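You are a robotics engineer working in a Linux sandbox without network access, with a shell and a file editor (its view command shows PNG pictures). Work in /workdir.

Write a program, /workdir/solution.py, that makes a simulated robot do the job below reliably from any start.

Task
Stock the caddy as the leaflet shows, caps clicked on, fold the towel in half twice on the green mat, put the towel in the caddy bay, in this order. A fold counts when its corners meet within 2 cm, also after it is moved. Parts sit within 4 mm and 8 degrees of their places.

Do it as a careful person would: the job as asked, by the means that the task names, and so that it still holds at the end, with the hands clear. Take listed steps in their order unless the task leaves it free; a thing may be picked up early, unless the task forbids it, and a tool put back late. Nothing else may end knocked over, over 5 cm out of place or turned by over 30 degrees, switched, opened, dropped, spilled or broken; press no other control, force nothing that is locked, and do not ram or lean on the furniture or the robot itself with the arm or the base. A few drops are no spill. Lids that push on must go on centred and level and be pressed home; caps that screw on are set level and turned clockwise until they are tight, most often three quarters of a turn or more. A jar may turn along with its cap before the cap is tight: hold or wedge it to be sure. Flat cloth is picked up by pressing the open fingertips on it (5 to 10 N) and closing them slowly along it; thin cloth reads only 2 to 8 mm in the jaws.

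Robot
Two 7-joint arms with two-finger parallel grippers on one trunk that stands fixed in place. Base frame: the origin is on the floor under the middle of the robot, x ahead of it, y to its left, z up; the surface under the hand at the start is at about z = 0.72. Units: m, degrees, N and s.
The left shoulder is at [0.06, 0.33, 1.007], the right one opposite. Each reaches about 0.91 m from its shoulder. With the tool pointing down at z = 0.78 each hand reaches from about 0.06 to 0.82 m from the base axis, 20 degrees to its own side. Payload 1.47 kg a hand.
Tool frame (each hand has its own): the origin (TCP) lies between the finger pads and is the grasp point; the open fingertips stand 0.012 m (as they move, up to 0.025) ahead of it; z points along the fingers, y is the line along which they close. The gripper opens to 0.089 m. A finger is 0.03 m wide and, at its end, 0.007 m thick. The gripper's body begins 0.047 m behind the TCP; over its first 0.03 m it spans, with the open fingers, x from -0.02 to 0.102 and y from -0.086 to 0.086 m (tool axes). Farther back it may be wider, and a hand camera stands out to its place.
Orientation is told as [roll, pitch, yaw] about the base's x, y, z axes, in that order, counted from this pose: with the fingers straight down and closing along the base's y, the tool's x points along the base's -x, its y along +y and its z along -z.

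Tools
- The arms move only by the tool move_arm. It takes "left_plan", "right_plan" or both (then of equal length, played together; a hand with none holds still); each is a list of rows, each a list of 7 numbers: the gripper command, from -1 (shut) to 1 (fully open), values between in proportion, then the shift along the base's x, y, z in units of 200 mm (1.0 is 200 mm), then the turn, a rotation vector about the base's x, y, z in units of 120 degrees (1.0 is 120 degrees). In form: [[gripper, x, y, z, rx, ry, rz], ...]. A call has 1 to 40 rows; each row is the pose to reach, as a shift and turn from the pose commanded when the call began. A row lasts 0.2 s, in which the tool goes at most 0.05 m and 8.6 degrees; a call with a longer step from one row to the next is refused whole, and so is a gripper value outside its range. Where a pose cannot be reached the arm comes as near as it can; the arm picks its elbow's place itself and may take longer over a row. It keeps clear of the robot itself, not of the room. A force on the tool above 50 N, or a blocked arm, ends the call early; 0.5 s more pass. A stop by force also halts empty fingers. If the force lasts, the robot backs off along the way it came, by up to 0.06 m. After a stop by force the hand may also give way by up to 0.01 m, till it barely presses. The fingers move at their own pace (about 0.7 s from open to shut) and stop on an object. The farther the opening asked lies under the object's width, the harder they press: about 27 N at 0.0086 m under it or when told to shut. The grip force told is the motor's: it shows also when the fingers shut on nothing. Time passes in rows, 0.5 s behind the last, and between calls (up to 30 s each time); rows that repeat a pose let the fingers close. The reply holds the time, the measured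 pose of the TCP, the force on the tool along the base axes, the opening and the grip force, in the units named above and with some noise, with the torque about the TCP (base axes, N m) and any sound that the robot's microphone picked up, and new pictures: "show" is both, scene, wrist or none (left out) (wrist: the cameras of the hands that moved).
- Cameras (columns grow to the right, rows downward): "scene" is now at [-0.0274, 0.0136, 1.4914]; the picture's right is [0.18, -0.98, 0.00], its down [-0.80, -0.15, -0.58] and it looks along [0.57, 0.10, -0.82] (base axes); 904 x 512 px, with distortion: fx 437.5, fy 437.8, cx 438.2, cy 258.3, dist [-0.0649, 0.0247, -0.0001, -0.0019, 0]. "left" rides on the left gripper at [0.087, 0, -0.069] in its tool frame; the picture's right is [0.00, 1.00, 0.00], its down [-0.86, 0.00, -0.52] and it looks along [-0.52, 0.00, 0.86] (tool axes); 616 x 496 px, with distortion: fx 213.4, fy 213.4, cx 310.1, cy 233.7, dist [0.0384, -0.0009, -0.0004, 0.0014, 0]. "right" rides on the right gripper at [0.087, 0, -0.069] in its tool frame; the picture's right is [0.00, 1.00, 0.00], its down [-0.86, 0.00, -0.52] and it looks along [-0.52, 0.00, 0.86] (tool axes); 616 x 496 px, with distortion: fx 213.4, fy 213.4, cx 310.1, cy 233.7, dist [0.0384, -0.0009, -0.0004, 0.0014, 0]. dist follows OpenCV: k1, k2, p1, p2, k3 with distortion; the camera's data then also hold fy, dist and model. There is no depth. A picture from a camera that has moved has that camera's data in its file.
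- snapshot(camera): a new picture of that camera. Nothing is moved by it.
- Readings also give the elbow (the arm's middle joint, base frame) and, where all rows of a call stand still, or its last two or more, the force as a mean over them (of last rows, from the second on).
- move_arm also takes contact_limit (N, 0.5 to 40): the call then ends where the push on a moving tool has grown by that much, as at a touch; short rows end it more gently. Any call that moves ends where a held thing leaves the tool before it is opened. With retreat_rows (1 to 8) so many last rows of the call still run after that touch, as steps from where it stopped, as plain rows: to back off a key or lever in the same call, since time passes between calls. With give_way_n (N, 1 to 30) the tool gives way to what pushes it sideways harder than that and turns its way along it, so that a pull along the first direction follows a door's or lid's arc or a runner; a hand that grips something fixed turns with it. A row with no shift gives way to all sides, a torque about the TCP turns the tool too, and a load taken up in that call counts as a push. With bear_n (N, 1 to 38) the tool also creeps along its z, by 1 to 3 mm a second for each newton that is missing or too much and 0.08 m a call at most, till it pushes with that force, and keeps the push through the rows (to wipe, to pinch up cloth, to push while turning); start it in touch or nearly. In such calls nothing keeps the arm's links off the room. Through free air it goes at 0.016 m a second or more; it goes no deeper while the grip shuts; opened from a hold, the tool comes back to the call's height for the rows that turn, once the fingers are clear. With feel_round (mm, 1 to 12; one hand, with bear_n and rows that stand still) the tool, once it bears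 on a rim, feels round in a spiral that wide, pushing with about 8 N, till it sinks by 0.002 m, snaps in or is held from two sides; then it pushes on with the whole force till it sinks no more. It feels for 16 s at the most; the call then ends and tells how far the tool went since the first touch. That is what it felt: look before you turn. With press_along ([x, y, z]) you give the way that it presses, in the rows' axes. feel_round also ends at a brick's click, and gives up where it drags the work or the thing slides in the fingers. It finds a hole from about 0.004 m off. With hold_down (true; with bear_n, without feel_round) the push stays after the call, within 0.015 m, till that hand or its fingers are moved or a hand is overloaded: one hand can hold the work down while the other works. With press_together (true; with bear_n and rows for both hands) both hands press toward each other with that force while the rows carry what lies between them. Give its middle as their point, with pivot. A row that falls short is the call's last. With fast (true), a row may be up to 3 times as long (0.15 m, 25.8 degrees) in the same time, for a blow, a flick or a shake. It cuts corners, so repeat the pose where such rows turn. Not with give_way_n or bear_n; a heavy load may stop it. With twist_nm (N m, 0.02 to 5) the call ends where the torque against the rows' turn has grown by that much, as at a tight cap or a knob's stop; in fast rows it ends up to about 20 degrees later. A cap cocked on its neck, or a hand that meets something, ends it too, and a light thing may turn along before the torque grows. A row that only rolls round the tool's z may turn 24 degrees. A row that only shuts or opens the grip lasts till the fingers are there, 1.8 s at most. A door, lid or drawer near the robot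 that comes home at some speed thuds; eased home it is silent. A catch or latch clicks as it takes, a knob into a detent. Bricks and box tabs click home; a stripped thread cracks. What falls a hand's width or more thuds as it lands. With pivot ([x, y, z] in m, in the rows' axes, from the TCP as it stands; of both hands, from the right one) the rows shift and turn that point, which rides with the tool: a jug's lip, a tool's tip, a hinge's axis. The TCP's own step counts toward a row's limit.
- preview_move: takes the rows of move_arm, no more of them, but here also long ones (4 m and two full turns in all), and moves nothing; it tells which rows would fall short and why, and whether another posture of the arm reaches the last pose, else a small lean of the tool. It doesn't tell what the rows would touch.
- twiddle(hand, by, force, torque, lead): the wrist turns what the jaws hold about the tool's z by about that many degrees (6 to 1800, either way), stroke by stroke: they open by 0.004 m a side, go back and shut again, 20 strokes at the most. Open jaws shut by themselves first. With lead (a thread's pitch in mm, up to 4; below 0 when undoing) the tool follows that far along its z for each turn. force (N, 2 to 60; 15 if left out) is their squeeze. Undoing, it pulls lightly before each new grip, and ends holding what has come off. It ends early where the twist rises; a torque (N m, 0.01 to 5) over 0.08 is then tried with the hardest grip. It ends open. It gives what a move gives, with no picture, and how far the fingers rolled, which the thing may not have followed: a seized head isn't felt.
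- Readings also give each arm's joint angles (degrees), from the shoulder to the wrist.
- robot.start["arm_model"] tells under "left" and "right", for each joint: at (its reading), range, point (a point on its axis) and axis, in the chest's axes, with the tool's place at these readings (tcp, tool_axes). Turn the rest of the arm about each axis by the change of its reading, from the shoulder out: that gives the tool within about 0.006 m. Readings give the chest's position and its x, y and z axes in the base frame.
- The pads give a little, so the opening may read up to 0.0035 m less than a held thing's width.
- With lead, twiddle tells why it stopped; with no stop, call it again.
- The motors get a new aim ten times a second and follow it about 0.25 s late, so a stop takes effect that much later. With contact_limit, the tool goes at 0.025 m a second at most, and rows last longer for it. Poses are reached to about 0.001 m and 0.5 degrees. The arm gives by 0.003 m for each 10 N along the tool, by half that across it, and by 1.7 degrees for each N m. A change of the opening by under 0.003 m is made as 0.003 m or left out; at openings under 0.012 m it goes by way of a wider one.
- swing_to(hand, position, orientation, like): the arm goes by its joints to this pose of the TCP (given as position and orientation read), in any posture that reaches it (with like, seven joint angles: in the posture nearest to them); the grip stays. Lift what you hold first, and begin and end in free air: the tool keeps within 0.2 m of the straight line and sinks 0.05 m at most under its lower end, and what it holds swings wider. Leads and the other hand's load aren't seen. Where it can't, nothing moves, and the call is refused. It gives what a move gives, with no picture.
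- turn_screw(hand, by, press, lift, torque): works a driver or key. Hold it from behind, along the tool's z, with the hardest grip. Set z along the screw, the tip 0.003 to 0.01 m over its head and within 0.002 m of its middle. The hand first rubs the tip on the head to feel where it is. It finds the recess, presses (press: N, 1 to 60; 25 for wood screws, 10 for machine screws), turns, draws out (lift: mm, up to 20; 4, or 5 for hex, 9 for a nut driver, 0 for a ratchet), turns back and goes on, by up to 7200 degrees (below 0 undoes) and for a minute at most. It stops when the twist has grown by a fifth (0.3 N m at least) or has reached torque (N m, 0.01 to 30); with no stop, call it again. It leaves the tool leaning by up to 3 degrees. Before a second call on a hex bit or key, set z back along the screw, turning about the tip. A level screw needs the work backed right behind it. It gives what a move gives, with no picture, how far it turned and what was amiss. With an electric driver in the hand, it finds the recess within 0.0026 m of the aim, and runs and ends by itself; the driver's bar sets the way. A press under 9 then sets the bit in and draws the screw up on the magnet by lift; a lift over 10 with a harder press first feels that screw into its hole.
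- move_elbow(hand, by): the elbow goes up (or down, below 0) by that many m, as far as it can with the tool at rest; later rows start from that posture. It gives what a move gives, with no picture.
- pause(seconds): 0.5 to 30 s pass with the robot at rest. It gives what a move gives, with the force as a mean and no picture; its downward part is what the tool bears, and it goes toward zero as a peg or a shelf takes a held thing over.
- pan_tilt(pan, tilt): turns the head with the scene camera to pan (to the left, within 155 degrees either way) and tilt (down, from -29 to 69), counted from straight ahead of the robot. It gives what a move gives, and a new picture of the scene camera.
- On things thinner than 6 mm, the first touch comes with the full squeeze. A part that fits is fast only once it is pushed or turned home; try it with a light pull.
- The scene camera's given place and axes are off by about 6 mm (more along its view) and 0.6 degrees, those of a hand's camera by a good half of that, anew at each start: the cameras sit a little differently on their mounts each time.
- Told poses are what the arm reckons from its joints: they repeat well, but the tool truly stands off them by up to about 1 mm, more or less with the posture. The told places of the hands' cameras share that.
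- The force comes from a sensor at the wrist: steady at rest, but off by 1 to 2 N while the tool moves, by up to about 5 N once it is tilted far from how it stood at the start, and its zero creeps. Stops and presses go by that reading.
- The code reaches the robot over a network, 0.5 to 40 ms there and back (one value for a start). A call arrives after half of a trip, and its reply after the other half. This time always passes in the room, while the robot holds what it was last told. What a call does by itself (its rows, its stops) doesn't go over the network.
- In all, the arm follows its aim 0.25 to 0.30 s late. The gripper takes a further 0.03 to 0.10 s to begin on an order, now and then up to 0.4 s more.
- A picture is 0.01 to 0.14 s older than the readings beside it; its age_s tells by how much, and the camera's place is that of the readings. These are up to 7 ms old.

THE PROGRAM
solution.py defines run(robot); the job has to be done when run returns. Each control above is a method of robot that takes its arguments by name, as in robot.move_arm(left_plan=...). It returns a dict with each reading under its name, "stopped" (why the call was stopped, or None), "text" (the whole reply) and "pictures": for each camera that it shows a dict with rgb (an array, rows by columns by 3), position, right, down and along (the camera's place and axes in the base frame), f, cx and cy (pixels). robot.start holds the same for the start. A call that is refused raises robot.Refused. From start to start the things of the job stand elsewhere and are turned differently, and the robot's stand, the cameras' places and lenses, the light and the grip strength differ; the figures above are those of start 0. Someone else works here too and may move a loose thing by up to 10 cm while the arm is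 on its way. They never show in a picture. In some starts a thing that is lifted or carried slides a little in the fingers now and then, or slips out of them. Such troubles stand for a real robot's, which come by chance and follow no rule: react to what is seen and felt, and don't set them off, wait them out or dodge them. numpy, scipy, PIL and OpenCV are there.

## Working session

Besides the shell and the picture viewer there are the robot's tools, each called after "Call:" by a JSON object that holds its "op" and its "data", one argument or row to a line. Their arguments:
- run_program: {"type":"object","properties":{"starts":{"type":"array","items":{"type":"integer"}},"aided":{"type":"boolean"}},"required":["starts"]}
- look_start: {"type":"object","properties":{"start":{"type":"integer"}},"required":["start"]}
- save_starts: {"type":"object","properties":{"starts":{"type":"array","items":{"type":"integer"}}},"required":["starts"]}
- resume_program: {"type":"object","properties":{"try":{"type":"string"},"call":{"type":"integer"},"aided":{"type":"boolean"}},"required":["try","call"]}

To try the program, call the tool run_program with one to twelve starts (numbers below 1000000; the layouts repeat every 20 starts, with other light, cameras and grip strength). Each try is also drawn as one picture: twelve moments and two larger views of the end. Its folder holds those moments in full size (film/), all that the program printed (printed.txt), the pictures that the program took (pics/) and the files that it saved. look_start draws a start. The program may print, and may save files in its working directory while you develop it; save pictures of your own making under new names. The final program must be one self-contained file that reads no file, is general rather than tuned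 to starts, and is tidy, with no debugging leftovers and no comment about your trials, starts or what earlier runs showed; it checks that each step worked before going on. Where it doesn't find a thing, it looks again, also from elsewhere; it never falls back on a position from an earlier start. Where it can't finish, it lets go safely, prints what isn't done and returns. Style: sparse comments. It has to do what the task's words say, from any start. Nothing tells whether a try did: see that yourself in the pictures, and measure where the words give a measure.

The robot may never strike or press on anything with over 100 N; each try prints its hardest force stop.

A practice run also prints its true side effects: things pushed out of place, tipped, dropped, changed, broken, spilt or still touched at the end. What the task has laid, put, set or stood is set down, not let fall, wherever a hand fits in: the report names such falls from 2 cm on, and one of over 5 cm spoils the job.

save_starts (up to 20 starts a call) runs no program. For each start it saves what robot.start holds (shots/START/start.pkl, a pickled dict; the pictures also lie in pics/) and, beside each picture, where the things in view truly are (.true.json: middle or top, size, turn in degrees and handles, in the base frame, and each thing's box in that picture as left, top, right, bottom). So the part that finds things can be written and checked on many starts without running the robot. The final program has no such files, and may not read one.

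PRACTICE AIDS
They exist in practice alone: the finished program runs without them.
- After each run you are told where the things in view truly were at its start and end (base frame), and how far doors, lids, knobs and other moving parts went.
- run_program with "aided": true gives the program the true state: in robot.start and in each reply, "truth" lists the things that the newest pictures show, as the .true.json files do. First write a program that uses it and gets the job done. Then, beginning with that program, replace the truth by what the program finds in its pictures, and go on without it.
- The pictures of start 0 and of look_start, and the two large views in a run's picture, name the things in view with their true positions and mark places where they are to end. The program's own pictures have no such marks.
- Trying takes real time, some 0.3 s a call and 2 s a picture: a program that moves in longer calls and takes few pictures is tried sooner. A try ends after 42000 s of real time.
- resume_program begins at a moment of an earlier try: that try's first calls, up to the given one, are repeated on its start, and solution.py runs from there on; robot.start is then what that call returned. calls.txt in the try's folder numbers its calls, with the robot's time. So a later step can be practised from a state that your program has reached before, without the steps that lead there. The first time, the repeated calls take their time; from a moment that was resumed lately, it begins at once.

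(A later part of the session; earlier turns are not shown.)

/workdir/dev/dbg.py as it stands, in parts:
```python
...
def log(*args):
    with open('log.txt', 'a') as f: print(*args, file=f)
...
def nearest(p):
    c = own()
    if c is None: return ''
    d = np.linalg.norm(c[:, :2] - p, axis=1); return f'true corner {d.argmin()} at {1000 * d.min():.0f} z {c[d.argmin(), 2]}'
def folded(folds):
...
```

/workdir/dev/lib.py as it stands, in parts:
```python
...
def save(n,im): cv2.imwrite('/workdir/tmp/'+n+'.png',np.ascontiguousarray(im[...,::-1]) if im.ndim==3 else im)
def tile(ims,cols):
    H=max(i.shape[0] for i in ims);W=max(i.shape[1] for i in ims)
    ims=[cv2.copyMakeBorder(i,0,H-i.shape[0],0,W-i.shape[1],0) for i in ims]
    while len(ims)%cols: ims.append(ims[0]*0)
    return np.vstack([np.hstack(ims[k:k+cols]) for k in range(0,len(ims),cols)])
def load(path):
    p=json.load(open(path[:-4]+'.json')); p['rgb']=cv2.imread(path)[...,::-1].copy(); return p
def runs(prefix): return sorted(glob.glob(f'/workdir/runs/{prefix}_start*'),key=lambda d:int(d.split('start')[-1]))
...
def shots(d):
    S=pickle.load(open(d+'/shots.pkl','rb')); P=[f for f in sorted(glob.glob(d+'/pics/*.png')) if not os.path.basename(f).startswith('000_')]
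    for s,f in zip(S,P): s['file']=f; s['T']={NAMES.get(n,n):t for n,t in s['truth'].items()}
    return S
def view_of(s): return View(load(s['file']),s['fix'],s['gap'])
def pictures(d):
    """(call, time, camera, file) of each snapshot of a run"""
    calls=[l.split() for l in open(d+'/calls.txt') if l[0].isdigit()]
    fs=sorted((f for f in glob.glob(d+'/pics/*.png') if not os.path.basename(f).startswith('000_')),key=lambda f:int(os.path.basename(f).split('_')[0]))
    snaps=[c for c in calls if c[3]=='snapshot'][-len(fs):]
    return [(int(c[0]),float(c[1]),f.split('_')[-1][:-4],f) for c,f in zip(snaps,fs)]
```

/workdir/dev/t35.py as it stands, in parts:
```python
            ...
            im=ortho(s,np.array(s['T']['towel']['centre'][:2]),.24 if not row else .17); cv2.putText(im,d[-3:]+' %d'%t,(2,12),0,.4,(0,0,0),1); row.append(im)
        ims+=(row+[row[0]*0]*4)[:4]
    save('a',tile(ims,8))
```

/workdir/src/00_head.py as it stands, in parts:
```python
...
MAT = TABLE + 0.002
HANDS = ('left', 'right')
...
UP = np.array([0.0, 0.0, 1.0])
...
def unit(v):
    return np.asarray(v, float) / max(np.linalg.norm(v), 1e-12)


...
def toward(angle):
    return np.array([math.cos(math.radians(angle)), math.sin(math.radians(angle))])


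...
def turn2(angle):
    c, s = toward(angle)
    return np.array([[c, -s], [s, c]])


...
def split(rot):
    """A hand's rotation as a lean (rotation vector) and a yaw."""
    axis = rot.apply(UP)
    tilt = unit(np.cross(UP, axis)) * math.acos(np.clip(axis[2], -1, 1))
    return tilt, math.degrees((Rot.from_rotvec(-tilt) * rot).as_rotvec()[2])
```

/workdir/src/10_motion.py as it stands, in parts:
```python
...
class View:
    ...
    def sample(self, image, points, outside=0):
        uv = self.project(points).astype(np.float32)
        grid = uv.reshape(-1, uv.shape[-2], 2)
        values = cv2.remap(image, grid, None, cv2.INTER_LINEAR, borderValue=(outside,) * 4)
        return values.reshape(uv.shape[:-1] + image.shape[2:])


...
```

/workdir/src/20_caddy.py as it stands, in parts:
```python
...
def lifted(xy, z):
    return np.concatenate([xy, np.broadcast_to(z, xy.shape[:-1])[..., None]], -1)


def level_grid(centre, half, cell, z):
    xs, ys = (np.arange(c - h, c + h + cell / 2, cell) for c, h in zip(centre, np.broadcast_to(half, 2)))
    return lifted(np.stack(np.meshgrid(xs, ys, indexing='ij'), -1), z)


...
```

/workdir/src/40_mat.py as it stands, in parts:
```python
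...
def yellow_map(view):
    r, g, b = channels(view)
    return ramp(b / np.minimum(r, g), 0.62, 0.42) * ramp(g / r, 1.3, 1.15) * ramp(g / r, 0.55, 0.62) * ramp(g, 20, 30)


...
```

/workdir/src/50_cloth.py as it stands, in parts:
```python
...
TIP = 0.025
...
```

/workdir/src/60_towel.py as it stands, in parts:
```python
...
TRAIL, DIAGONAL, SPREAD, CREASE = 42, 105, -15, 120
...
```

```bash
cd /workdir; for s in 228 229 230 231 234 237; do echo "== $s"; sed -n '/STOCKED/,$p' runs/036_start$s/log.txt | grep -v 'held thing left' | grep -E 'STEP|FOLD1|MISSED|FAILED|DIST|tail|seams|!!|placed|patted|laid' | sed -E 's/true \[\[.*\]\] open/open/; s/mean \[[^]]*\] //; s/true corner/c/g; s/ z 0\.[0-9]+//g' | cut -c1-150 | paste -sd' ' | sed 's/STEP/\nSTEP/g; s/  */ /g' | head -8; done; cd dev; sed -i 's/ims+=(row+\[row\[0\]\*0\]\*4)\[:4\]/ims+=(row+[row[0]*0]*8)[:8]/' t35.py; python t35.py 036 220,221,222,225,226,230,231
```

```text
== 228

STEP 316.0 folds 0 open 0.31 top 0.779 DIST [16, 137, 148, 181, 248, 250] tail 0.395 38 c 1 at 6 tail 0.416 36 c 3 at 3 seams {'left': 7, 'right': 7} right ['c 2 at 5', 'c 0 at 3'] 
STEP 439.8 folds 0 open 0.92 top 0.745 DIST [279, 298, 329, 332, 436, 441] 
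STEP 487.1 folds 1 open 0.48 top 0.738 DIST [7, 14, 289, 290, 299, 300] FOLD1 gap 0.08 worst 14 edge [141, 143] true [141, 134, 137, 133] MISSED 532.7 the towel is not where it was 
STEP 545.6 folds 1 open 0.45 top 0.753 DIST [6, 19, 282, 285, 285, 289] FOLD1 gap 0.08 worst 19 edge [148, 130] true [133, 146, 144, 131] 
STEP 613.6 folds 0 open 0.39 top 0.754 DIST [9, 17, 261, 261, 264, 264] FAILED time open 0.39 top 0.754 DIST [9, 17, 261, 261, 264, 264]
== 229

STEP 318.0 folds 0 open 0.21 top 0.82 DIST [34, 113, 123, 139, 190, 221] MISSED 323.4 the towel is not where it was 
STEP 327.3 folds 0 open 0.21 top 0.82 DIST [34, 113, 123, 139, 190, 221] MISSED 331.9 the towel is not where it was 
STEP 336.4 folds 0 open 0.21 top 0.82 DIST [34, 113, 123, 139, 190, 221] MISSED 342.7 the towel is not where it was 
STEP 347.9 folds 0 open 0.21 top 0.82 DIST [34, 113, 123, 139, 190, 221] MISSED 353.5 the towel is not where it was 
STEP 357.9 folds 0 open 0.21 top 0.82 DIST [34, 113, 123, 139, 190, 221] MISSED 363.6 the towel is not where it was 
STEP 368.8 folds 0 open 0.21 top 0.82 DIST [34, 113, 123, 139, 190, 221] MISSED 374.3 the towel is not where it was 
STEP 378.7 folds 0 open 0.21 top 0.82 DIST [34, 113, 123, 139, 190, 221] MISSED 383.6 the towel is not where it was 
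== 230

STEP 349.0 folds 0 open 0.28 top 0.782 DIST [37, 107, 137, 164, 205, 210] tail 0.39 31 c 1 at 4 tail 0.403 33 c 3 at 5 seams {'left': 11, 'right': 20} right ['c 2 at 5', 'c 0 at 10'] 
STEP 479.5 folds 0 open 0.93 top 0.745 DIST [282, 298, 328, 351, 434, 458] !! swing failed right [ 0.3 -0.55 1.055] [ 0. 0. 180.] 
STEP 518.4 folds 1 open 0.47 top 0.749 DIST [4, 19, 290, 293, 295, 298] FOLD1 gap 0.08 worst 19 edge [136, 126] true [107, 133, 135, 116] placed rel [[9, -3, 27], [-11, 7, -8], [-13, 8, -10], [13, -12, -7]] max xy 33 3d 44 open 0.2 top 0.763 o 0.0032 0.0043 patted rel [[-13, 14, 15], [-6, -1, -6], [-8, 1, -8], [28, -15, -2]] max xy 50 3d 53 open 0.21 top 0.771 o 0.0299 0.0 
STEP 589.5 folds 2 open 0.21 top 0.771 DIST [3, 27, 27, 37, 40, 53] laid rel [[-42, -103, 11], [23, -29, -9], [18, 54, -5], [0, 79, 4]] max xy 187 3d 187 open 0.23 top 0.787 o 0.0029 0.0025 patted rel [[-48, -110, -6], [25, -27, -4], [21, 56, 5], [4, 81, 6]] max xy 198 3d 198 open 0.25 top 0.787 o 0.0241 0.0 open 0.25 top 0.787 DIST [30, 84, 110, 111, 180, 198]
== 231

STEP 537.0 folds 0 open 0.27 top 0.778 DIST [34, 114, 122, 143, 186, 211] tail 0.378 25 c 1 at 11 tail 0.396 42 c 3 at 5 seams {'left': 7, 'right': 9} right ['c 0 at 5', 'c 0 at 4'] 
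STEP 663.0 folds 0 open 0.87 top 0.75 DIST [261, 294, 327, 340, 432, 434] 
STEP 704.3 folds 1 open 0.51 top 0.742 DIST [16, 20, 281, 284, 292, 294] FOLD1 gap 0.05 worst 20 edge [161, 163] true [163, 149, 157, 147] 
STEP 778.4 folds 0 open 0.43 top 0.752 DIST [14, 16, 265, 270, 270, 275] tail 0.297 62 c 1 at 90 tail 0.303 67 c 3 at 8 tail 0.397 14 c 1 at 20 seams {'left': 6, 'right': 7} right ['c 0 at 10', 'c 2 at 4'] 
STEP 959.6 folds 0 open 0.91 top 0.748 DIST [257, 292, 337, 351, 437, 441] 
STEP 999.5 folds 1 open 0.48 top 0.745 DIST [15, 19, 290, 294, 297, 301] FOLD1 gap 0.08 worst 19 edge [145, 145] true [145, 127, 145, 133] placed rel [[-46, 21, -6], [133, -60, -7], [-42, 24, 16], [-44, 14, -3]] max xy 197 3d 197 open 0.24 top 0.756 o 0.0035 0.0032 patted rel [[-45, 22, -1], [135, -57, 2], [-44, 21, 1], [-46, 14, -1]] max xy 197 3d 197 open 0.24 top 0.761 o 0.0297 0.0 
STEP 1072.1 folds 2 open 0.24 top 0.761 DIST [2, 8, 8, 194, 195, 197] FAILED time open 0.24 top 0.761 DIST [2, 8, 8, 194, 195, 197]
== 234

STEP 338.3 folds 0 open 0.29 top 0.778 DIST [41, 119, 138, 174, 234, 235] tail 0.398 42 c 1 at 6 tail 0.41 31 c 3 at 4 seams {'left': 8, 'right': 12} right ['c 2 at 12', 'c 0 at 2'] 
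STEP 462.0 folds 0 open 0.87 top 0.748 DIST [267, 269, 334, 344, 412, 451] tail 0.409 47 c 2 at 7 tail 0.41 36 c 0 at 10 seams {'left': 32, 'right': 40} right ['c 1 at 5', 'c 3 at 17'] 
STEP 593.6 folds 0 open 0.92 top 0.749 DIST [275, 282, 298, 353, 409, 445] tail 0.416 55 c 0 at 4 tail 0.412 26 c 2 at 10 seams {'left': 32, 'right': 37} right ['c 3 at 3', 'c 1 at 15'] 
STEP 728.9 folds 0 open 0.69 top 0.745 DIST [117, 268, 298, 332, 332, 434] FAILED time open 0.69 top 0.745 DIST [117, 268, 298, 332, 332, 434]
== 237

STEP 310.9 folds 0 open 0.3 top 0.776 DIST [27, 121, 138, 173, 212, 235] tail 0.413 37 c 1 at 5 tail 0.392 18 c 3 at 12 seams {'left': 10, 'right': 11} right ['c 2 at 3', 'c 0 at 2'] 
STEP 438.1 folds 0 open 0.9 top 0.748 DIST [265, 267, 334, 346, 430, 433] 
STEP 479.6 folds 1 open 0.51 top 0.738 DIST [23, 40, 273, 296, 299, 321] FOLD1 gap 0.08 worst 40 edge [136, 162] true [161, 131, 137, 131] 
STEP 543.1 folds 0 open 0.49 top 0.751 DIST [17, 245, 255, 257, 268, 285] tail 0.302 52 c 3 at 61 tail 0.297 50 c 2 at 2 tail 0.299 47 c 0 at 68 tail 0.304 58 c 1 at 4 MISSED 669.0 no corner of the towel came free 
STEP 672.8 folds 0 open 0.34 top 0.753 DIST [15, 37, 195, 204, 208, 218] FAILED time open 0.34 top 0.753 DIST [15, 37, 195, 204, 208, 218]
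```

View /workdir/tmp/a.png

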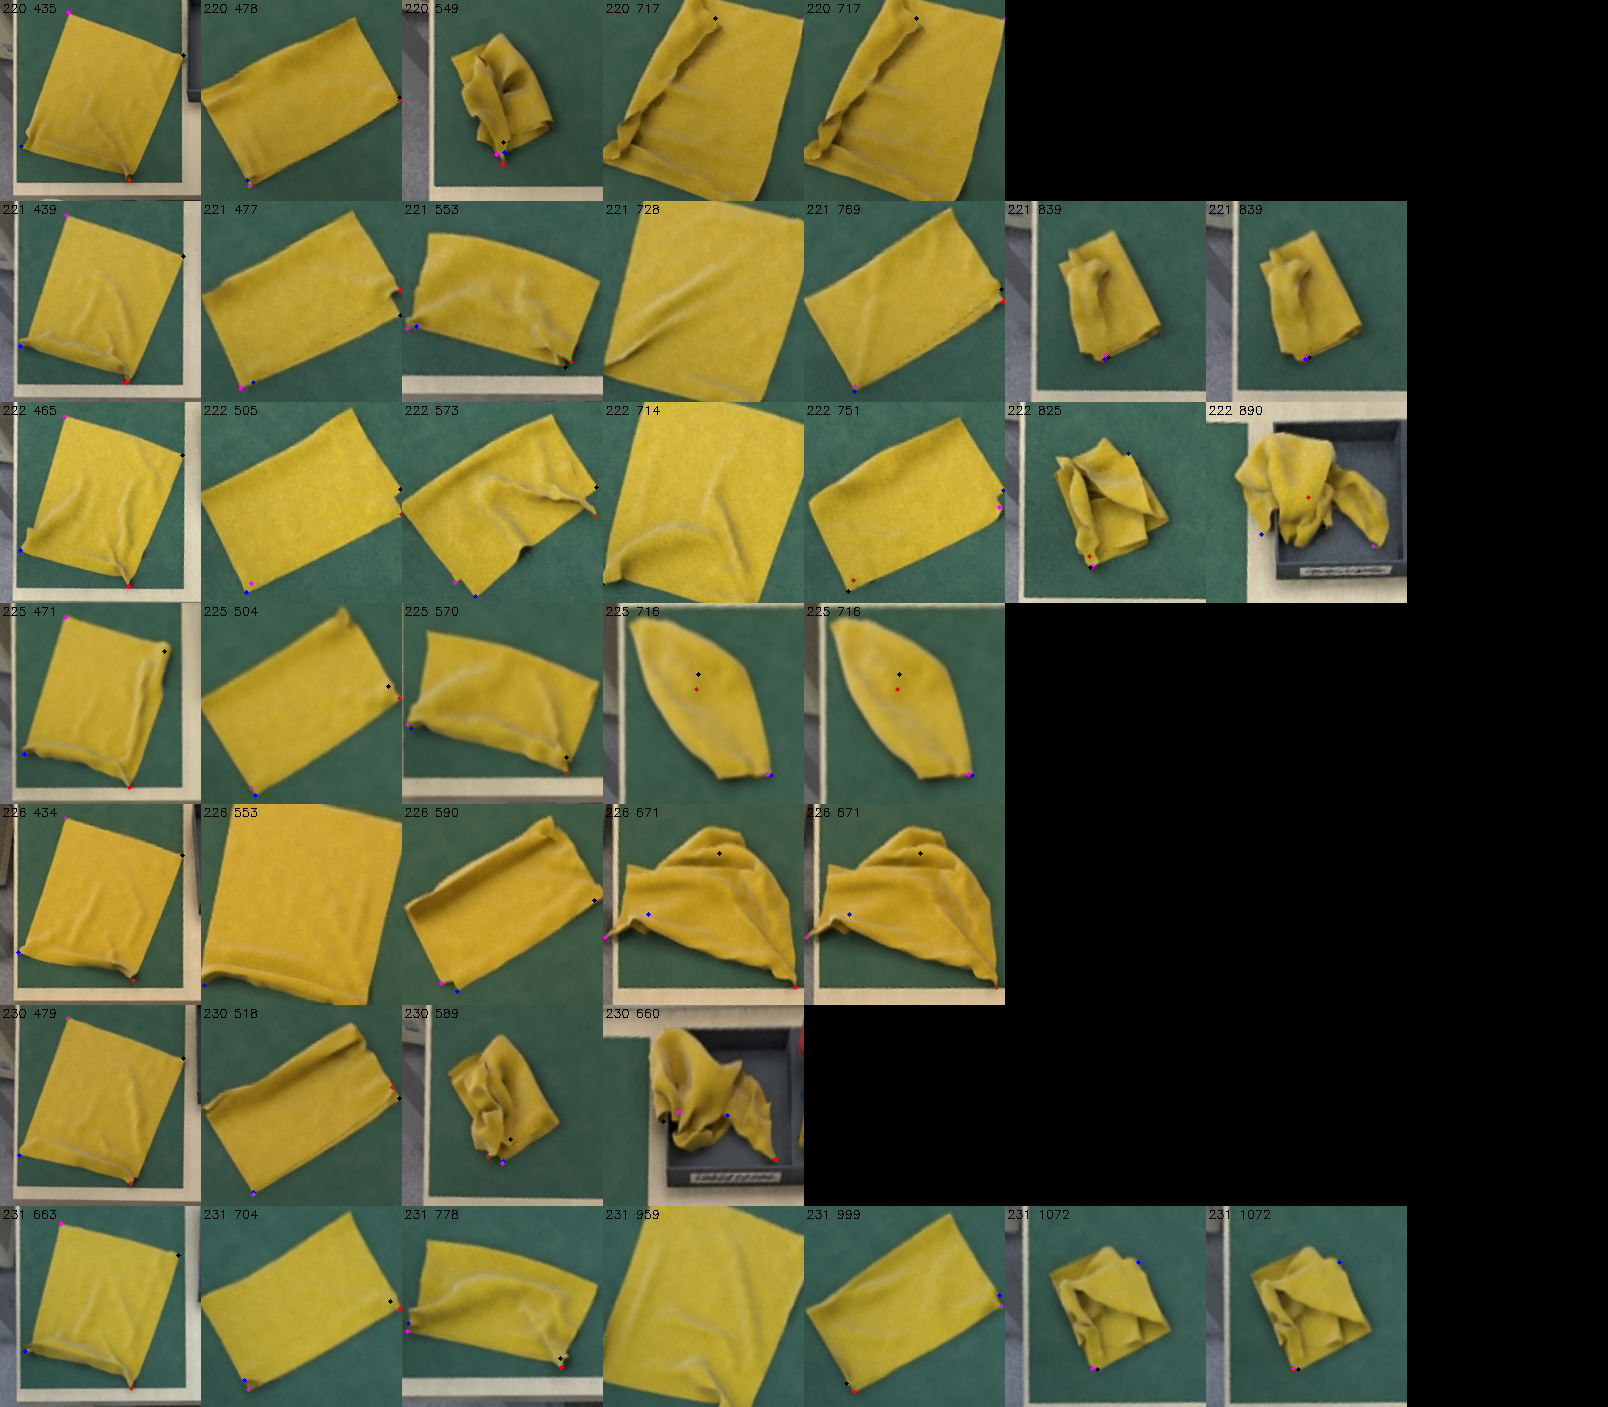

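```bash
cd /workdir
for d in runs/035_start*; do s=${d##*start}; sed -n '/STOCKED/,$p' $d/log.txt | grep -v 'held thing' | grep -E 'DIST|rel ' | sed -E 's/true \[\[.*\]\] open/open/; s/mean \[[^]]*\] //; s/top 0\.//; s/max xy/xy/' | tail -n +3 | cut -c1-140 | paste -sd'|' | sed "s/^/$s /; s/  */ /g" | grep rel; done; which gcc cc g++ clang; python -c "import mujoco" ; python -c "import numba"; cd dev; python t35.py 035 >/dev/null; python - <<'E'
import cv2
im=cv2.imread('/workdir/tmp/a.png'); print(im.shape)
import numpy as np
rows=[im[i*200:(i+1)*200,:800] for i in range(im.shape[0]//200)]
rows+=[rows[0]*0]*(len(rows)%2)
cv2.imwrite('/workdir/tmp/a.png',np.vstack([np.hstack(rows[i:i+2]) for i in range(0,len(rows),2)]))
E
```

```text
200 open 0.51 734 DIST [4, 8, 290, 293, 295, 299]|placed rel [[-15, 26, -15], [17, -25, 21], [13, -21, 11], [-16, 20, -16]] xy 59 3d 69 open 0.24 771 o 0.0068 0.0072|combed rel [[1, -1, -8], [-1, 10, 4], [2, -3, 12], [0, -7, -9]] xy 17 3d 21 open 0.27 744 o 0.0396 0.0404| open 0.27 742 DIST [6, 14, 17, 18, 20, 22]| open 0.27 742 DIST [6, 14, 17, 18, 20, 22]
201 open 0.55 734 DIST [18, 28, 293, 294, 296, 297]|placed rel [[13, -20, 20], [0, 28, -16], [-17, 21, -14], [4, -28, 12]] xy 56 3d 63 open 0.28 769 o 0.0047 0.004|combed rel [[4, 4, -4], [14, 3, -3], [-4, -4, 0], [-14, -3, 7]] xy 29 3d 30 open 0.28 742 o 0.04 0.04| open 0.28 741 DIST [9, 13, 16, 20, 25, 31]| open 0.28 741 DIST [9, 13, 16, 20, 25, 31]
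202 open 0.51 74 DIST [2, 4, 296, 297, 298, 298]|placed rel [[19, -22, 12], [-21, 21, -15], [-18, 21, -13], [20, -21, 17]] xy 59 3d 67 open 0.26 771 o 0.0067 0.0045|combed rel [[4, 10, 6], [-3, -11, -6], [0, -11, -5], [0, 12, 4]] xy 23 3d 25 open 0.29 742 o 0.0397 0.0403| open 0.29 742 DIST [3, 5, 25, 25, 26, 26]|hang rel [[-26, 9, 13], [18, -5, -4], [14, -5, -2], [-5, 0, -5]] xy 47 3d 50 open 0.07 922 o 0.012 0.0072|laid rel [[-10, 11, 10], [11, -7, -6], [9, -5, -5], [-11, 0, 1]] xy 28 3d 32 open 0.21 772 o 0.012 0.0072|combed rel [[-10, 12, 10], [11, -6, -6], [9, -5, -5], [-11, 1, 1]] xy 28 3d 32 open 0.25 752 o 0.0301 0.0301| open 0.25 752 DIST [2, 14, 22, 24, 30, 32]
204 open 0.52 741 DIST [29, 38, 272, 294, 298, 318]|placed rel [[18, -117, 3], [-19, 62, -4], [7, 49, -15], [-6, 5, 18]] xy 183 3d 183 open 0.27 786 o 0.0028 0.0039|combed rel [[24, -13, -7], [-15, 19, 4], [11, 6, -7], [-20, -11, 12]] xy 50 3d 52 open 0.26 754 o 0.0395 0.04| open 0.26 752 DIST [23, 28, 31, 40, 51, 52]| open 0.26 752 DIST [23, 28, 31, 40, 51, 52]
208 open 0.48 739 DIST [8, 10, 290, 296, 297, 303]|placed rel [[15, -22, 12], [-16, 27, -19], [-5, 24, -19], [8, -27, 25]] xy 59 3d 74 open 0.25 773 o 0.0027 0.0061|combed rel [[10, -13, 5], [-6, 7, -6], [5, 4, -5], [-7, 1, 4]] xy 26 3d 28 open 0.25 748 o 0.0394 0.0401| open 0.25 747 DIST [8, 11, 12, 18, 23, 27]|hang rel [[3, 43, 48], [14, 32, -1], [27, -4, -21], [-46, -70, -27]] xy 123 3d 144 open 0.12 914 o 0.0095 0.0099|laid rel [[29, 40, -5], [15, 26, -4], [2, -7, -5], [-47, -58, 14]] xy 124 3d 125 open 0.25 783 o 0.0095 0.0099|combed rel [[31, 42, -3], [14, 24, -2], [2, -8, -3], [-46, -59, 9]] xy 127 3d 128 open 0.28 78 o 0.0296 0.0299| open 0.28 78 DIST [25, 34, 58, 71, 103, 128]
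210 open 0.51 738 DIST [5, 13, 293, 298, 299, 303]|placed rel [[-12, 29, -15], [17, -27, 19], [6, -25, 14], [-12, 24, -16]] xy 63 3d 72 open 0.26 77 o 0.0065 0.0041|combed rel [[5, 5, -7], [-5, 5, 9], [-4, -8, 8], [6, 0, -8]] xy 16 3d 22 open 0.27 743 o 0.0405 0.0399| open 0.27 742 DIST [5, 14, 16, 16, 17, 19]| open 0.27 742 DIST [5, 14, 16, 16, 17, 19]
211 open 0.52 737 DIST [11, 31, 287, 296, 298, 308]|placed rel [[17, -20, 18], [-10, 31, -12], [-10, 18, -17], [2, -29, 11]] xy 61 3d 65 open 0.28 766 o 0.004 0.0016|combed rel [[13, -8, -1], [2, 16, -3], [2, 3, -8], [-16, -12, 11]] xy 33 3d 36 open 0.28 75 o 0.04 0.0396| open 0.28 75 DIST [14, 14, 25, 25, 32, 32]|hang rel [[-14, 58, 46], [2, 57, -5], [37, -39, -25], [-25, -75, -16]] xy 135 3d 147 open 0.11 917 o 0.0092 0.004|laid rel [[7, 58, -1], [-9, 54, 2], [37, -40, -7], [-35, -72, 5]] xy 137 3d 137 open 0.23 797 o 0.0092 0.004|combed rel [[8, 59, -1], [-9, 55, 2], [37, -40, -7], [-35, -73, 5]] xy 139 3d 139 open 0.26 786 o 0.03 0.03| open 0.26 786 DIST [18, 80, 103, 106, 131, 139]
214 open 0.5 745 DIST [3, 5, 296, 296, 298, 299]|placed rel [[3, -29, 11], [-8, 26, -15], [-9, 27, -12], [13, -22, 17]] xy 57 3d 62 open 0.24 769 o 0.0064 0.0025|combed rel [[-10, 2, 8], [8, -4, -7], [8, -2, -5], [-6, 4, 5]] xy 19 3d 24 open 0.26 746 o 0.0403 0.0395| open 0.26 745 DIST [3, 7, 18, 20, 24, 25]|hang rel [[-8, 0, 5], [10, -1, -1], [8, -1, -3], [-9, 3, 0]] xy 19 3d 19 open 0.07 922 o 0.0067 0.0115|laid rel [[-5, 1, 6], [10, -2, -6], [0, -3, -4], [-6, 4, 4]] xy 17 3d 20 open 0.22 772 o 0.0053 0.0115|combed rel [[-5, 0, 6], [10, -1, -6], [1, -3, -5], [-6, 3, 4]] xy 16 3d 19 open 0.26 759 o 0.03 0.0297| open 0.26 759 DIST [4, 9, 13, 13, 19, 19]
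217 open 0.52 74 DIST [36, 45, 265, 294, 295, 321]|placed rel [[22, -24, 2], [-31, 31, -18], [13, 21, -21], [-5, -26, 38]] xy 76 3d 84 open 0.28 782 o 0.0104 0.0032|combed rel [[22, -20, -1], [-24, 12, -3], [20, 2, -6], [-18, 7, 8]] xy 55 3d 56 open 0.28 745 o 0.0405 0.0405| open 0.28 744 DIST [10, 22, 39, 45, 48, 56]|hang rel [[-18, 10, 41], [29, -16, -42], [12, 17, 11], [-22, -13, -9]] xy 54 3d 99 open 0.09 922 o 0.0052 0.0041|laid rel [[17, 13, 7], [0, -16, -3], [15, 15, -4], [-30, -13, 2]] xy 54 3d 54 open 0.2 771 o 0.0052 0.0043|combed rel [[13, 14, 7], [1, -16, -3], [15, 16, -4], [-30, -13, 2]] xy 54 3d 54 open 0.23 754 o 0.03 0.0304| open 0.23 754 DIST [11, 32, 34, 35, 51, 54]
(2412, 1608, 3)which: no gcc in (/usr/local/sbin:/usr/local/bin:/usr/sbin:/usr/bin:/sbin:/bin)
which: no cc in (/usr/local/sbin:/usr/local/bin:/usr/sbin:/usr/bin:/sbin:/bin)
which: no g++ in (/usr/local/sbin:/usr/local/bin:/usr/sbin:/usr/bin:/sbin:/bin)
which: no clang in (/usr/local/sbin:/usr/local/bin:/usr/sbin:/usr/bin:/sbin:/bin)
Traceback (most recent call last):
  File "<string>", line 1, in <module>
    import numba
ModuleNotFoundError: No module named 'numba'
```

View /workdir/tmp/a.png

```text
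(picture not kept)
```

```bash
cd /workdir; python -c "import mujoco; print(mujoco.__version__)"; nproc; free -g | head -2
sed -n '/def fold_once/,/def advance/p' old/60_towel_v4.py; sed -n 1,22p old/60_towel_v4.py | grep -E '^[A-Z]'
```

```text
3.10.0
2
               total        used        free      shared  buff/cache   available
Mem:               3           0           3           0           0           3
    def fold_once(self, quad):
        """Pinch the middles of the long edges, so that the halves hang together, and lay them down."""
        left, right = (corner + unit(near - corner) * LONG / 2 for corner, near in zip(quad.front, quad.back))
        middle, line, span = (left + right) / 2, heading(left - right), np.linalg.norm(left - right) - 0.014 - 2 * FINGER
        self.enter(pair(middle, 0, line, span + 0.06, FACING))
        self.both([pair(middle, 0.04, line, span, FACING)], gap=0.05)
        self.unmoved(quad.outline)
        if not self.pinch(pair(middle, 0.004, line, span, FACING), 0.05):
            raise Missed('the fingers caught no cloth')
        way = toward(CREASE + 90)
        start = self.mat.world([-0.06, -0.005]) - 0.11 * way
        self.both([pair(middle, 0.115, line, span, FACING), pair(start - 0.015 * way, 0.2, CREASE, span, FACING)], step=0.03)
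        span = self.stretch(start - 0.015 * way, 0.2, CREASE, SHORT, FACING, 1.5)
        corners(self.arms)
        self.both([pair(start + s * way, height, CREASE, span, FACING) for s, height in
                   ((0, 0.154), (0.03, 0.129), (0.165, 0.019), (0.175, 0.007))], step=0.02)
        self.let_go(HANDS, 0.022)

    def hem(self, quad, form, roll):
        """Gather the back edge with both hands, all layers together, leaving the rest as it lies."""
        edge = quad.back[::-1]
        line = heading(edge[0] - edge[1])
        way = toward(line + 90)
        left, right = (end - side * toward(line) * (0.012 + FINGER * toward(pitch)[0])
                       for end, side, (_, pitch) in zip(edge, SIDES.values(), form))
        middle, span = (left + right) / 2 + (HEM - 0.03) * way, np.linalg.norm(left - right)
        self.enter(pair(middle, 0, line, span + 0.1, form))
        self.both([pair(middle, 0.04, line, span, form, roll)], gap=0.06)
        self.unmoved(quad.outline)
        if not self.pinch(pair(middle, 0.004, line, span, form, roll), 0.06, way):
            raise Missed('the fingers caught no cloth')

    def comb(self, middle, height, line, span, form, way):
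        """Open, and stroke the gathered edge flat."""
        self.holding = set()
        self.arms.play({hand: [(*self.arms.aim[hand], 0.04)] for hand in HANDS})
        self.both([pair(middle + s * way, height + up, line, span, form) for s, up in ((0, 0.004), (0.08, 0))], step=0.01)
        self.both([pair(middle + 0.08 * way, height + 0.04, line, span, form)])

    def pat(self, middle, line, span, form):
        arms = self.arms
        self.both([pair(middle, height, line, span, form) for height in (0.06, 0.015)], gap=0, step=0.02)
        arms.play({hand: [(*arms.aim[hand], 0)] * 12 for hand in HANDS}, bear_n=18, press_along=[0, 0, -1])
        self.both([pair(middle, 0.06, line, span, form)], step=0.02)

    def fold_twice(self, quad):
        """Lay one end of the strip over onto the other."""
        edge, goal = quad.back[::-1], quad.front[::-1]
        self.hem(quad, IN_LINE, 5)
        middle, line, span = self.held()
        turned = heading(goal[0] - goal[1])
        way = toward(turned + 90)
        end = goal.mean(0) + (middle - edge.mean(0)) @ toward(line) * toward(turned) - (HEM + 0.007) * way
        radius = np.linalg.norm(end - middle) / 2
        self.both([pair(middle + (end - middle) * (1 - toward(angle)[0]) / 2, 0.015 + 0.85 * radius * toward(angle)[1],
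                        line + (turned - line) * angle / 180, span, IN_LINE) for angle in range(30, 180, 20)], step=0.02)
        spread_of(self.arms, 'placed', 'right')
        self.comb(end, 0.015, turned, span, IN_LINE, way)
        spread_of(self.arms, 'combed', 'right')
        self.pat(goal.mean(0) - 0.016 * way, turned, span + 0.015, IN_LINE)

    def carry(self, quad):
        """Take the folded towel by its crease and lay it in the bay, the same side up."""
        self.hem(quad, APART, 10)
        middle, line, span = self.held()
        bay = self.caddy.world(BAY)
        across = (self.caddy.yaw + 90) % 180
        way = toward(across - 90)
        self.both([pair(middle + s * toward(line + 90), height, line, span, APART) for s, height in ((0.03, 0.1), (0.05, 0.2))]
                  + [pair(bay - 0.085 * way + s * toward(across), height, across, span, IN_BAY) for s, height in ((0.1, 0.2), (0, 0.17))], step=0.03)
        spread_of(self.arms, 'hang')
        self.both([pair(bay + s * way, height, across, span, IN_BAY) for s, height in
                   ((-0.1, 0.135), (-0.075, 0.112), (-0.03, 0.07), (0.005, 0.03), (0.025, 0.02))], step=0.015)
        spread_of(self.arms, 'laid', 'right')
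        self.holding = set()
        self.arms.play({hand: [(*self.arms.aim[hand], 0.03)] for hand in HANDS})
        self.both([pair(bay + s * way, height, across, span, IN_BAY) for s, height in ((0.028, 0.035), (0.025, 0.07))], step=0.015)
        spread_of(self.arms, 'combed', 'right')
        self.both([pair(bay, 0.26, across, span + 0.04, IN_BAY)])

    def advance(self):
LONG, SHORT = 0.36, 0.3
HOLDS = 0.0012
HIGH = 0.98
PITCH = 25
HEM = 0.045
TRAIL, DIAGONAL, SPREAD, CREASE = 42, 105, -15, 120
FACING = ((-180, PITCH), (0, PITCH))
HANGING = ((-180, 0), (0, 0))
AHEAD = ((-135, PITCH), (-45, PITCH))
IN_LINE = ((0, 0), (0, 45))
APART = ((0, -15), (0, 20))
IN_BAY = ((0, -25), (0, 0))
```

```bash
cd /workdir/dev; cat t35d.py; cat lib.py | head -50; grep -n "" ../runs/036_start221/calls.txt | sed -n '262,282p' | cut -c1-220
```

```text
exec(open('/workdir/dev/lib.py').read())
# fold 1: pinch points against the truth, and the result in the crease's frame
for d in runs(sys.argv[1]):
    L=open(d+'/log.txt').read().split('\n'); S=pickle.load(open(d+'/shots.pkl','rb'))
    for i,l in enumerate(L):
        if l.startswith('STEP') and 'folds 1' in l:
            j=max(k for k in range(i) if L[k].startswith('STEP'))
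            if 'folds 0' not in L[j]: continue
            tr=lambda k:np.array(eval(L[k+1].split('true ')[1].split(' open')[0]))
            c0,c1=tr(j),tr(i); t0=float(L[j].split()[1]); t1=float(L[i].split()[1])
            sh=[s for s in S if t0+1<s['t']<t1 and s['camera']=='scene'][0]
            order=np.argsort(-(c0[:,:2]@toward(SPREAD))); front=sorted(order[:2],key=lambda k:-c0[k,1]); back=sorted(order[2:],key=lambda k:-c0[k,1])
            out=[]
            for h,f,b in zip(HANDS,front,back):
                pos,R=sh['pose'][h]; tip=pos-R@UP*TIP; e=unit((c0[b]-c0[f])[:2]); roll=math.degrees(math.asin((R@[0,1,0])[2])); pitch=math.degrees(math.asin((R@[1,0,0])[2]))
                res=(c1[f]-c1[b])[:2]@turn2(CREASE-90)*1000
                out.append(f"{h[0]} at {1000*(tip-c0[f])[:2]@e:.0f} len {1000*np.linalg.norm(c0[b]-c0[f]):.0f} zf {1000*(c0[f,2]-MAT):.0f} roll {roll:3.0f} pitch {pitch:3.0f} -> top-bottom out {res[0]:3.0f} left {res[1]:3.0f}")
            print(d[-3:],' | '.join(out),[l.split('pinch')[1] for l in L[j:i] if 'pinch' in l][0][6:].replace("'left'","").replace("'right'",""))
import glob,pickle,json,sys,os,time,re
for _f in sorted(glob.glob('/workdir/src/[0-8]*.py')): exec(compile(open(_f).read(),_f,'exec'))
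def save(n,im): cv2.imwrite('/workdir/tmp/'+n+'.png',np.ascontiguousarray(im[...,::-1]) if im.ndim==3 else im)
def tile(ims,cols):
    H=max(i.shape[0] for i in ims);W=max(i.shape[1] for i in ims)
    ims=[cv2.copyMakeBorder(i,0,H-i.shape[0],0,W-i.shape[1],0) for i in ims]
    while len(ims)%cols: ims.append(ims[0]*0)
    return np.vstack([np.hstack(ims[k:k+cols]) for k in range(0,len(ims),cols)])
def load(path):
    p=json.load(open(path[:-4]+'.json')); p['rgb']=cv2.imread(path)[...,::-1].copy(); return p
def runs(prefix): return sorted(glob.glob(f'/workdir/runs/{prefix}_start*'),key=lambda d:int(d.split('start')[-1]))
NAMES={'air duster can':'can','wipes pot':'pot','blue spray bottle':'blue bottle','green spray bottle':'green bottle','swab tube':'swab tube','keyboard brush':'brush','label remover bottle':'remover','blue spray cap':'blue cap','green spray cap':'green cap','red spray cap':'red cap','teal pot lid':'lid'}
def shots(d):
    S=pickle.load(open(d+'/shots.pkl','rb')); P=[f for f in sorted(glob.glob(d+'/pics/*.png')) if not os.path.basename(f).startswith('000_')]
    for s,f in zip(S,P): s['file']=f; s['T']={NAMES.get(n,n):t for n,t in s['truth'].items()}
    return S
def view_of(s): return View(load(s['file']),s['fix'],s['gap'])
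def pictures(d):
    """(call, time, camera, file) of each snapshot of a run"""
    calls=[l.split() for l in open(d+'/calls.txt') if l[0].isdigit()]
    fs=sorted((f for f in glob.glob(d+'/pics/*.png') if not os.path.basename(f).startswith('000_')),key=lambda f:int(os.path.basename(f).split('_')[0]))
    snaps=[c for c in calls if c[3]=='snapshot'][-len(fs):]
    return [(int(c[0]),float(c[1]),f.split('_')[-1][:-4],f) for c,f in zip(snaps,fs)]
262:262 481.1 s swing_to
263:263 482.9 s move_arm
264:264 482.9 s snapshot
265:265 484.7 s move_arm
266:266 488.8 s swing_to
267:267 491.7 s swing_to
268:268 494.0 s move_arm
269:269 495.1 s move_arm
270:270 495.1 s snapshot
271:271 496.1 s move_arm
272:272 497.2 s move_arm
273:273 498.7 s move_arm
274:274 507.2 s move_arm
275:275 513.4 s move_arm
276:276 514.4 s move_arm
277:277 516.4 s swing_to
278:278 518.0 s move_arm
279:279 518.9 s move_arm
280:280 518.9 s snapshot
281:281 519.8 s move_arm
282:282 520.8 s move_arm
```

```bash
cd /workdir/dev; cat > t36.py <<'E'
exec(open('/workdir/dev/lib.py').read())
# fold 1: where the fingers land on the flat towel, against the outcome
ims=[]
for run in ('035','036'):
  for d in runs(run):
    L=open(d+'/log.txt').read().split('\n'); S=pickle.load(open(d+'/shots.pkl','rb')); P=pictures(d)
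    for i,l in enumerate(L):
        if l.startswith('STEP') and 'folds 1' in l:
            j=max(k for k in range(i) if L[k].startswith('STEP'))
            if 'folds 0' not in L[j]: continue
            tr=lambda k:np.array(eval(L[k+1].split('true ')[1].split(' open')[0]))
            c0,c1=tr(j),tr(i); t0=float(L[j].split()[1]); t1=float(L[i].split()[1])
            sh=[s for s in S if t0+1<s['t']<t1 and s['camera']=='scene'][0]
            s0=min((s for s in S if s['camera']=='scene'),key=lambda s:abs(s['t']-t0)); s0['file']=min((p for p in P if p[2]=='scene'),key=lambda p:abs(p[1]-t0))[3]; v=view_of(s0)
            gap=float(([x.split()[2] for x in L[i:i+5] if 'FOLD1' in x] or [.05])[0])
            order=np.argsort(-(c0[:,:2]@toward(SPREAD))); front=sorted(order[:2],key=lambda k:-c0[k,1]); back=sorted(order[2:],key=lambda k:-c0[k,1])
            out=[]
            for h,f,b in zip(HANDS,front,back):
                pos,R=sh['pose'][h]; tip=(pos-R@UP*TIP)[:2]; nose=unit((R@[-1,0,0])[:2]); e=unit((R@[0,1,0])[:2]); e*=np.sign(e[0])
                rear=tip-nose*0.0136; roll=math.degrees(math.asin((R@[0,1,0])[2]))
                ym=yellow_map(v); ins=[]
                for sd in (1,-1):
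                    o=np.arange(-.04,.04,.001); y=v.sample(ym,lifted(rear+sd*e*(gap/2+.003)+o[:,None]*nose,MAT+.002)[None])[0]
                    ins.append(1000*(y.sum()*.001-.04))
                res=(c1[f]-c1[b])[:2]@turn2(CREASE-90)*1000*(1 if run=='035' else -1)
                out.append(f"{h[0]} at {-1000*(rear-c0[f,:2])@e:.0f} len {1000*np.linalg.norm(c0[b]-c0[f]):.0f} in {ins[0]:2.0f} {ins[1]:2.0f} roll {roll:3.0f} -> far-near {res[0]:3.0f}")
                if h=='right':
                    g=level_grid(rear+[-.03,0.03],(.17,.075),.0013,MAT+.002)[::-1,::-1]; im=v.sample(v.rgb,g).copy()
                    for sd in (1,-1):
                        q=rear+sd*e*(gap/2+.003); k=np.unravel_index(np.linalg.norm(g[...,:2]-q,axis=2).argmin(),g.shape[:2]); cv2.circle(im,(int(k[1]),int(k[0])),2,(255,0,0),-1)
                    cv2.putText(im,f'{d[-3:]} {res[0]:.0f}',(2,12),0,.45,(255,255,255),1); ims.append(im)
            print(d[-3:],gap,' | '.join(out),[l.split('pinch')[1] for l in L[j:i] if 'pinch' in l][0][6:].replace("'left': ","").replace("'right': ",""))
save('a',tile(ims,11))
E
python t36.py
```

```text
200 0.05 l at 179 len 350 in  5 -2 roll  -0 -> far-near   6 | r at 181 len 343 in  9  7 roll   0 -> far-near   2  {0.0024, 0.0024}
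201 0.05 l at 176 len 340 in  9  6 roll   0 -> far-near -18 | r at 175 len 333 in  9  6 roll  -0 -> far-near -27  {0.0014, 0.0025}
202 0.05 l at 179 len 346 in  7  8 roll  -0 -> far-near   3 | r at 177 len 331 in  9  5 roll   0 -> far-near  -1  {0.0067, 0.0024}
204 0.05 l at 182 len 347 in  6 -1 roll   0 -> far-near  17 | r at 175 len 334 in 10  6 roll   0 -> far-near -28  {0.0095, 0.0025}
208 0.05 l at 180 len 334 in  8  7 roll  -0 -> far-near   8 | r at 175 len 333 in 10  5 roll   0 -> far-near   3  {0.0027, 0.002}
210 0.05 l at 178 len 343 in  6  4 roll   0 -> far-near   1 | r at 177 len 336 in  9  6 roll   0 -> far-near  12  {0.0024, 0.0024}
211 0.05 l at 177 len 346 in  8  5 roll   0 -> far-near  -6 | r at 175 len 344 in 10  5 roll  -0 -> far-near -29  {0.0024, 0.002}
214 0.05 l at 174 len 336 in  8  5 roll  -0 -> far-near   1 | r at 175 len 329 in  7  4 roll   0 -> far-near   4  {0.0025, 0.0025}
217 0.05 l at 181 len 348 in  9  8 roll   0 -> far-near  33 | r at 166 len 334 in 10  5 roll  -0 -> far-near -24  {0.002, 0.0024}
220 0.08 l at 184 len 343 in  8  7 roll   0 -> far-near   8 | r at 178 len 324 in 11  6 roll   0 -> far-near  -5  {0.0037, 0.0031}
221 0.05 l at 183 len 339 in  8  8 roll   0 -> far-near  -3 | r at 180 len 335 in 10  6 roll  -0 -> far-near  32  {0.0024, 0.0019}
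221 0.08 l at 180 len 342 in  5  5 roll   0 -> far-near   2 | r at 184 len 333 in 11  5 roll  -0 -> far-near  21  {0.0029, 0.0032}
222 0.05 l at 175 len 338 in  9  5 roll   0 -> far-near  -9 | r at 177 len 343 in 11  5 roll   0 -> far-near -37  {0.0024, 0.0021}
222 0.08 l at 176 len 349 in  8  8 roll  -0 -> far-near -12 | r at 176 len 336 in 11  3 roll   0 -> far-near -30  {0.0036, 0.0027}
225 0.05 l at 180 len 345 in  7  8 roll   0 -> far-near -13 | r at 170 len 344 in  9  6 roll   0 -> far-near -25  {0.0025, 0.0036}
226 0.08 l at 172 len 343 in 10  6 roll  -0 -> far-near -21 | r at 178 len 349 in  6  8 roll   0 -> far-near  -4  {0.0036, 0.0036}
228 0.08 l at 179 len 329 in  7  9 roll   0 -> far-near   3 | r at 177 len 332 in 10  6 roll  -0 -> far-near  -8  {0.0039, 0.0027}
230 0.08 l at 179 len 351 in  7  8 roll   0 -> far-near   2 | r at 178 len 328 in  8  5 roll   0 -> far-near   9  {0.0076, 0.0029}
231 0.05 l at 183 len 327 in  8  8 roll   0 -> far-near   9 | r at 177 len 340 in 11  6 roll   0 -> far-near -16  {0.0024, 0.0028}
231 0.08 l at 184 len 351 in  5  8 roll  -0 -> far-near  11 | r at 166 len 337 in  9  7 roll  -0 -> far-near -18  {0.0038, 0.0032}
237 0.08 l at 182 len 346 in  5  9 roll  -0 -> far-near   6 | r at 166 len 334 in 13  3 roll   0 -> far-near -30  {0.0036, 0.0029}
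```

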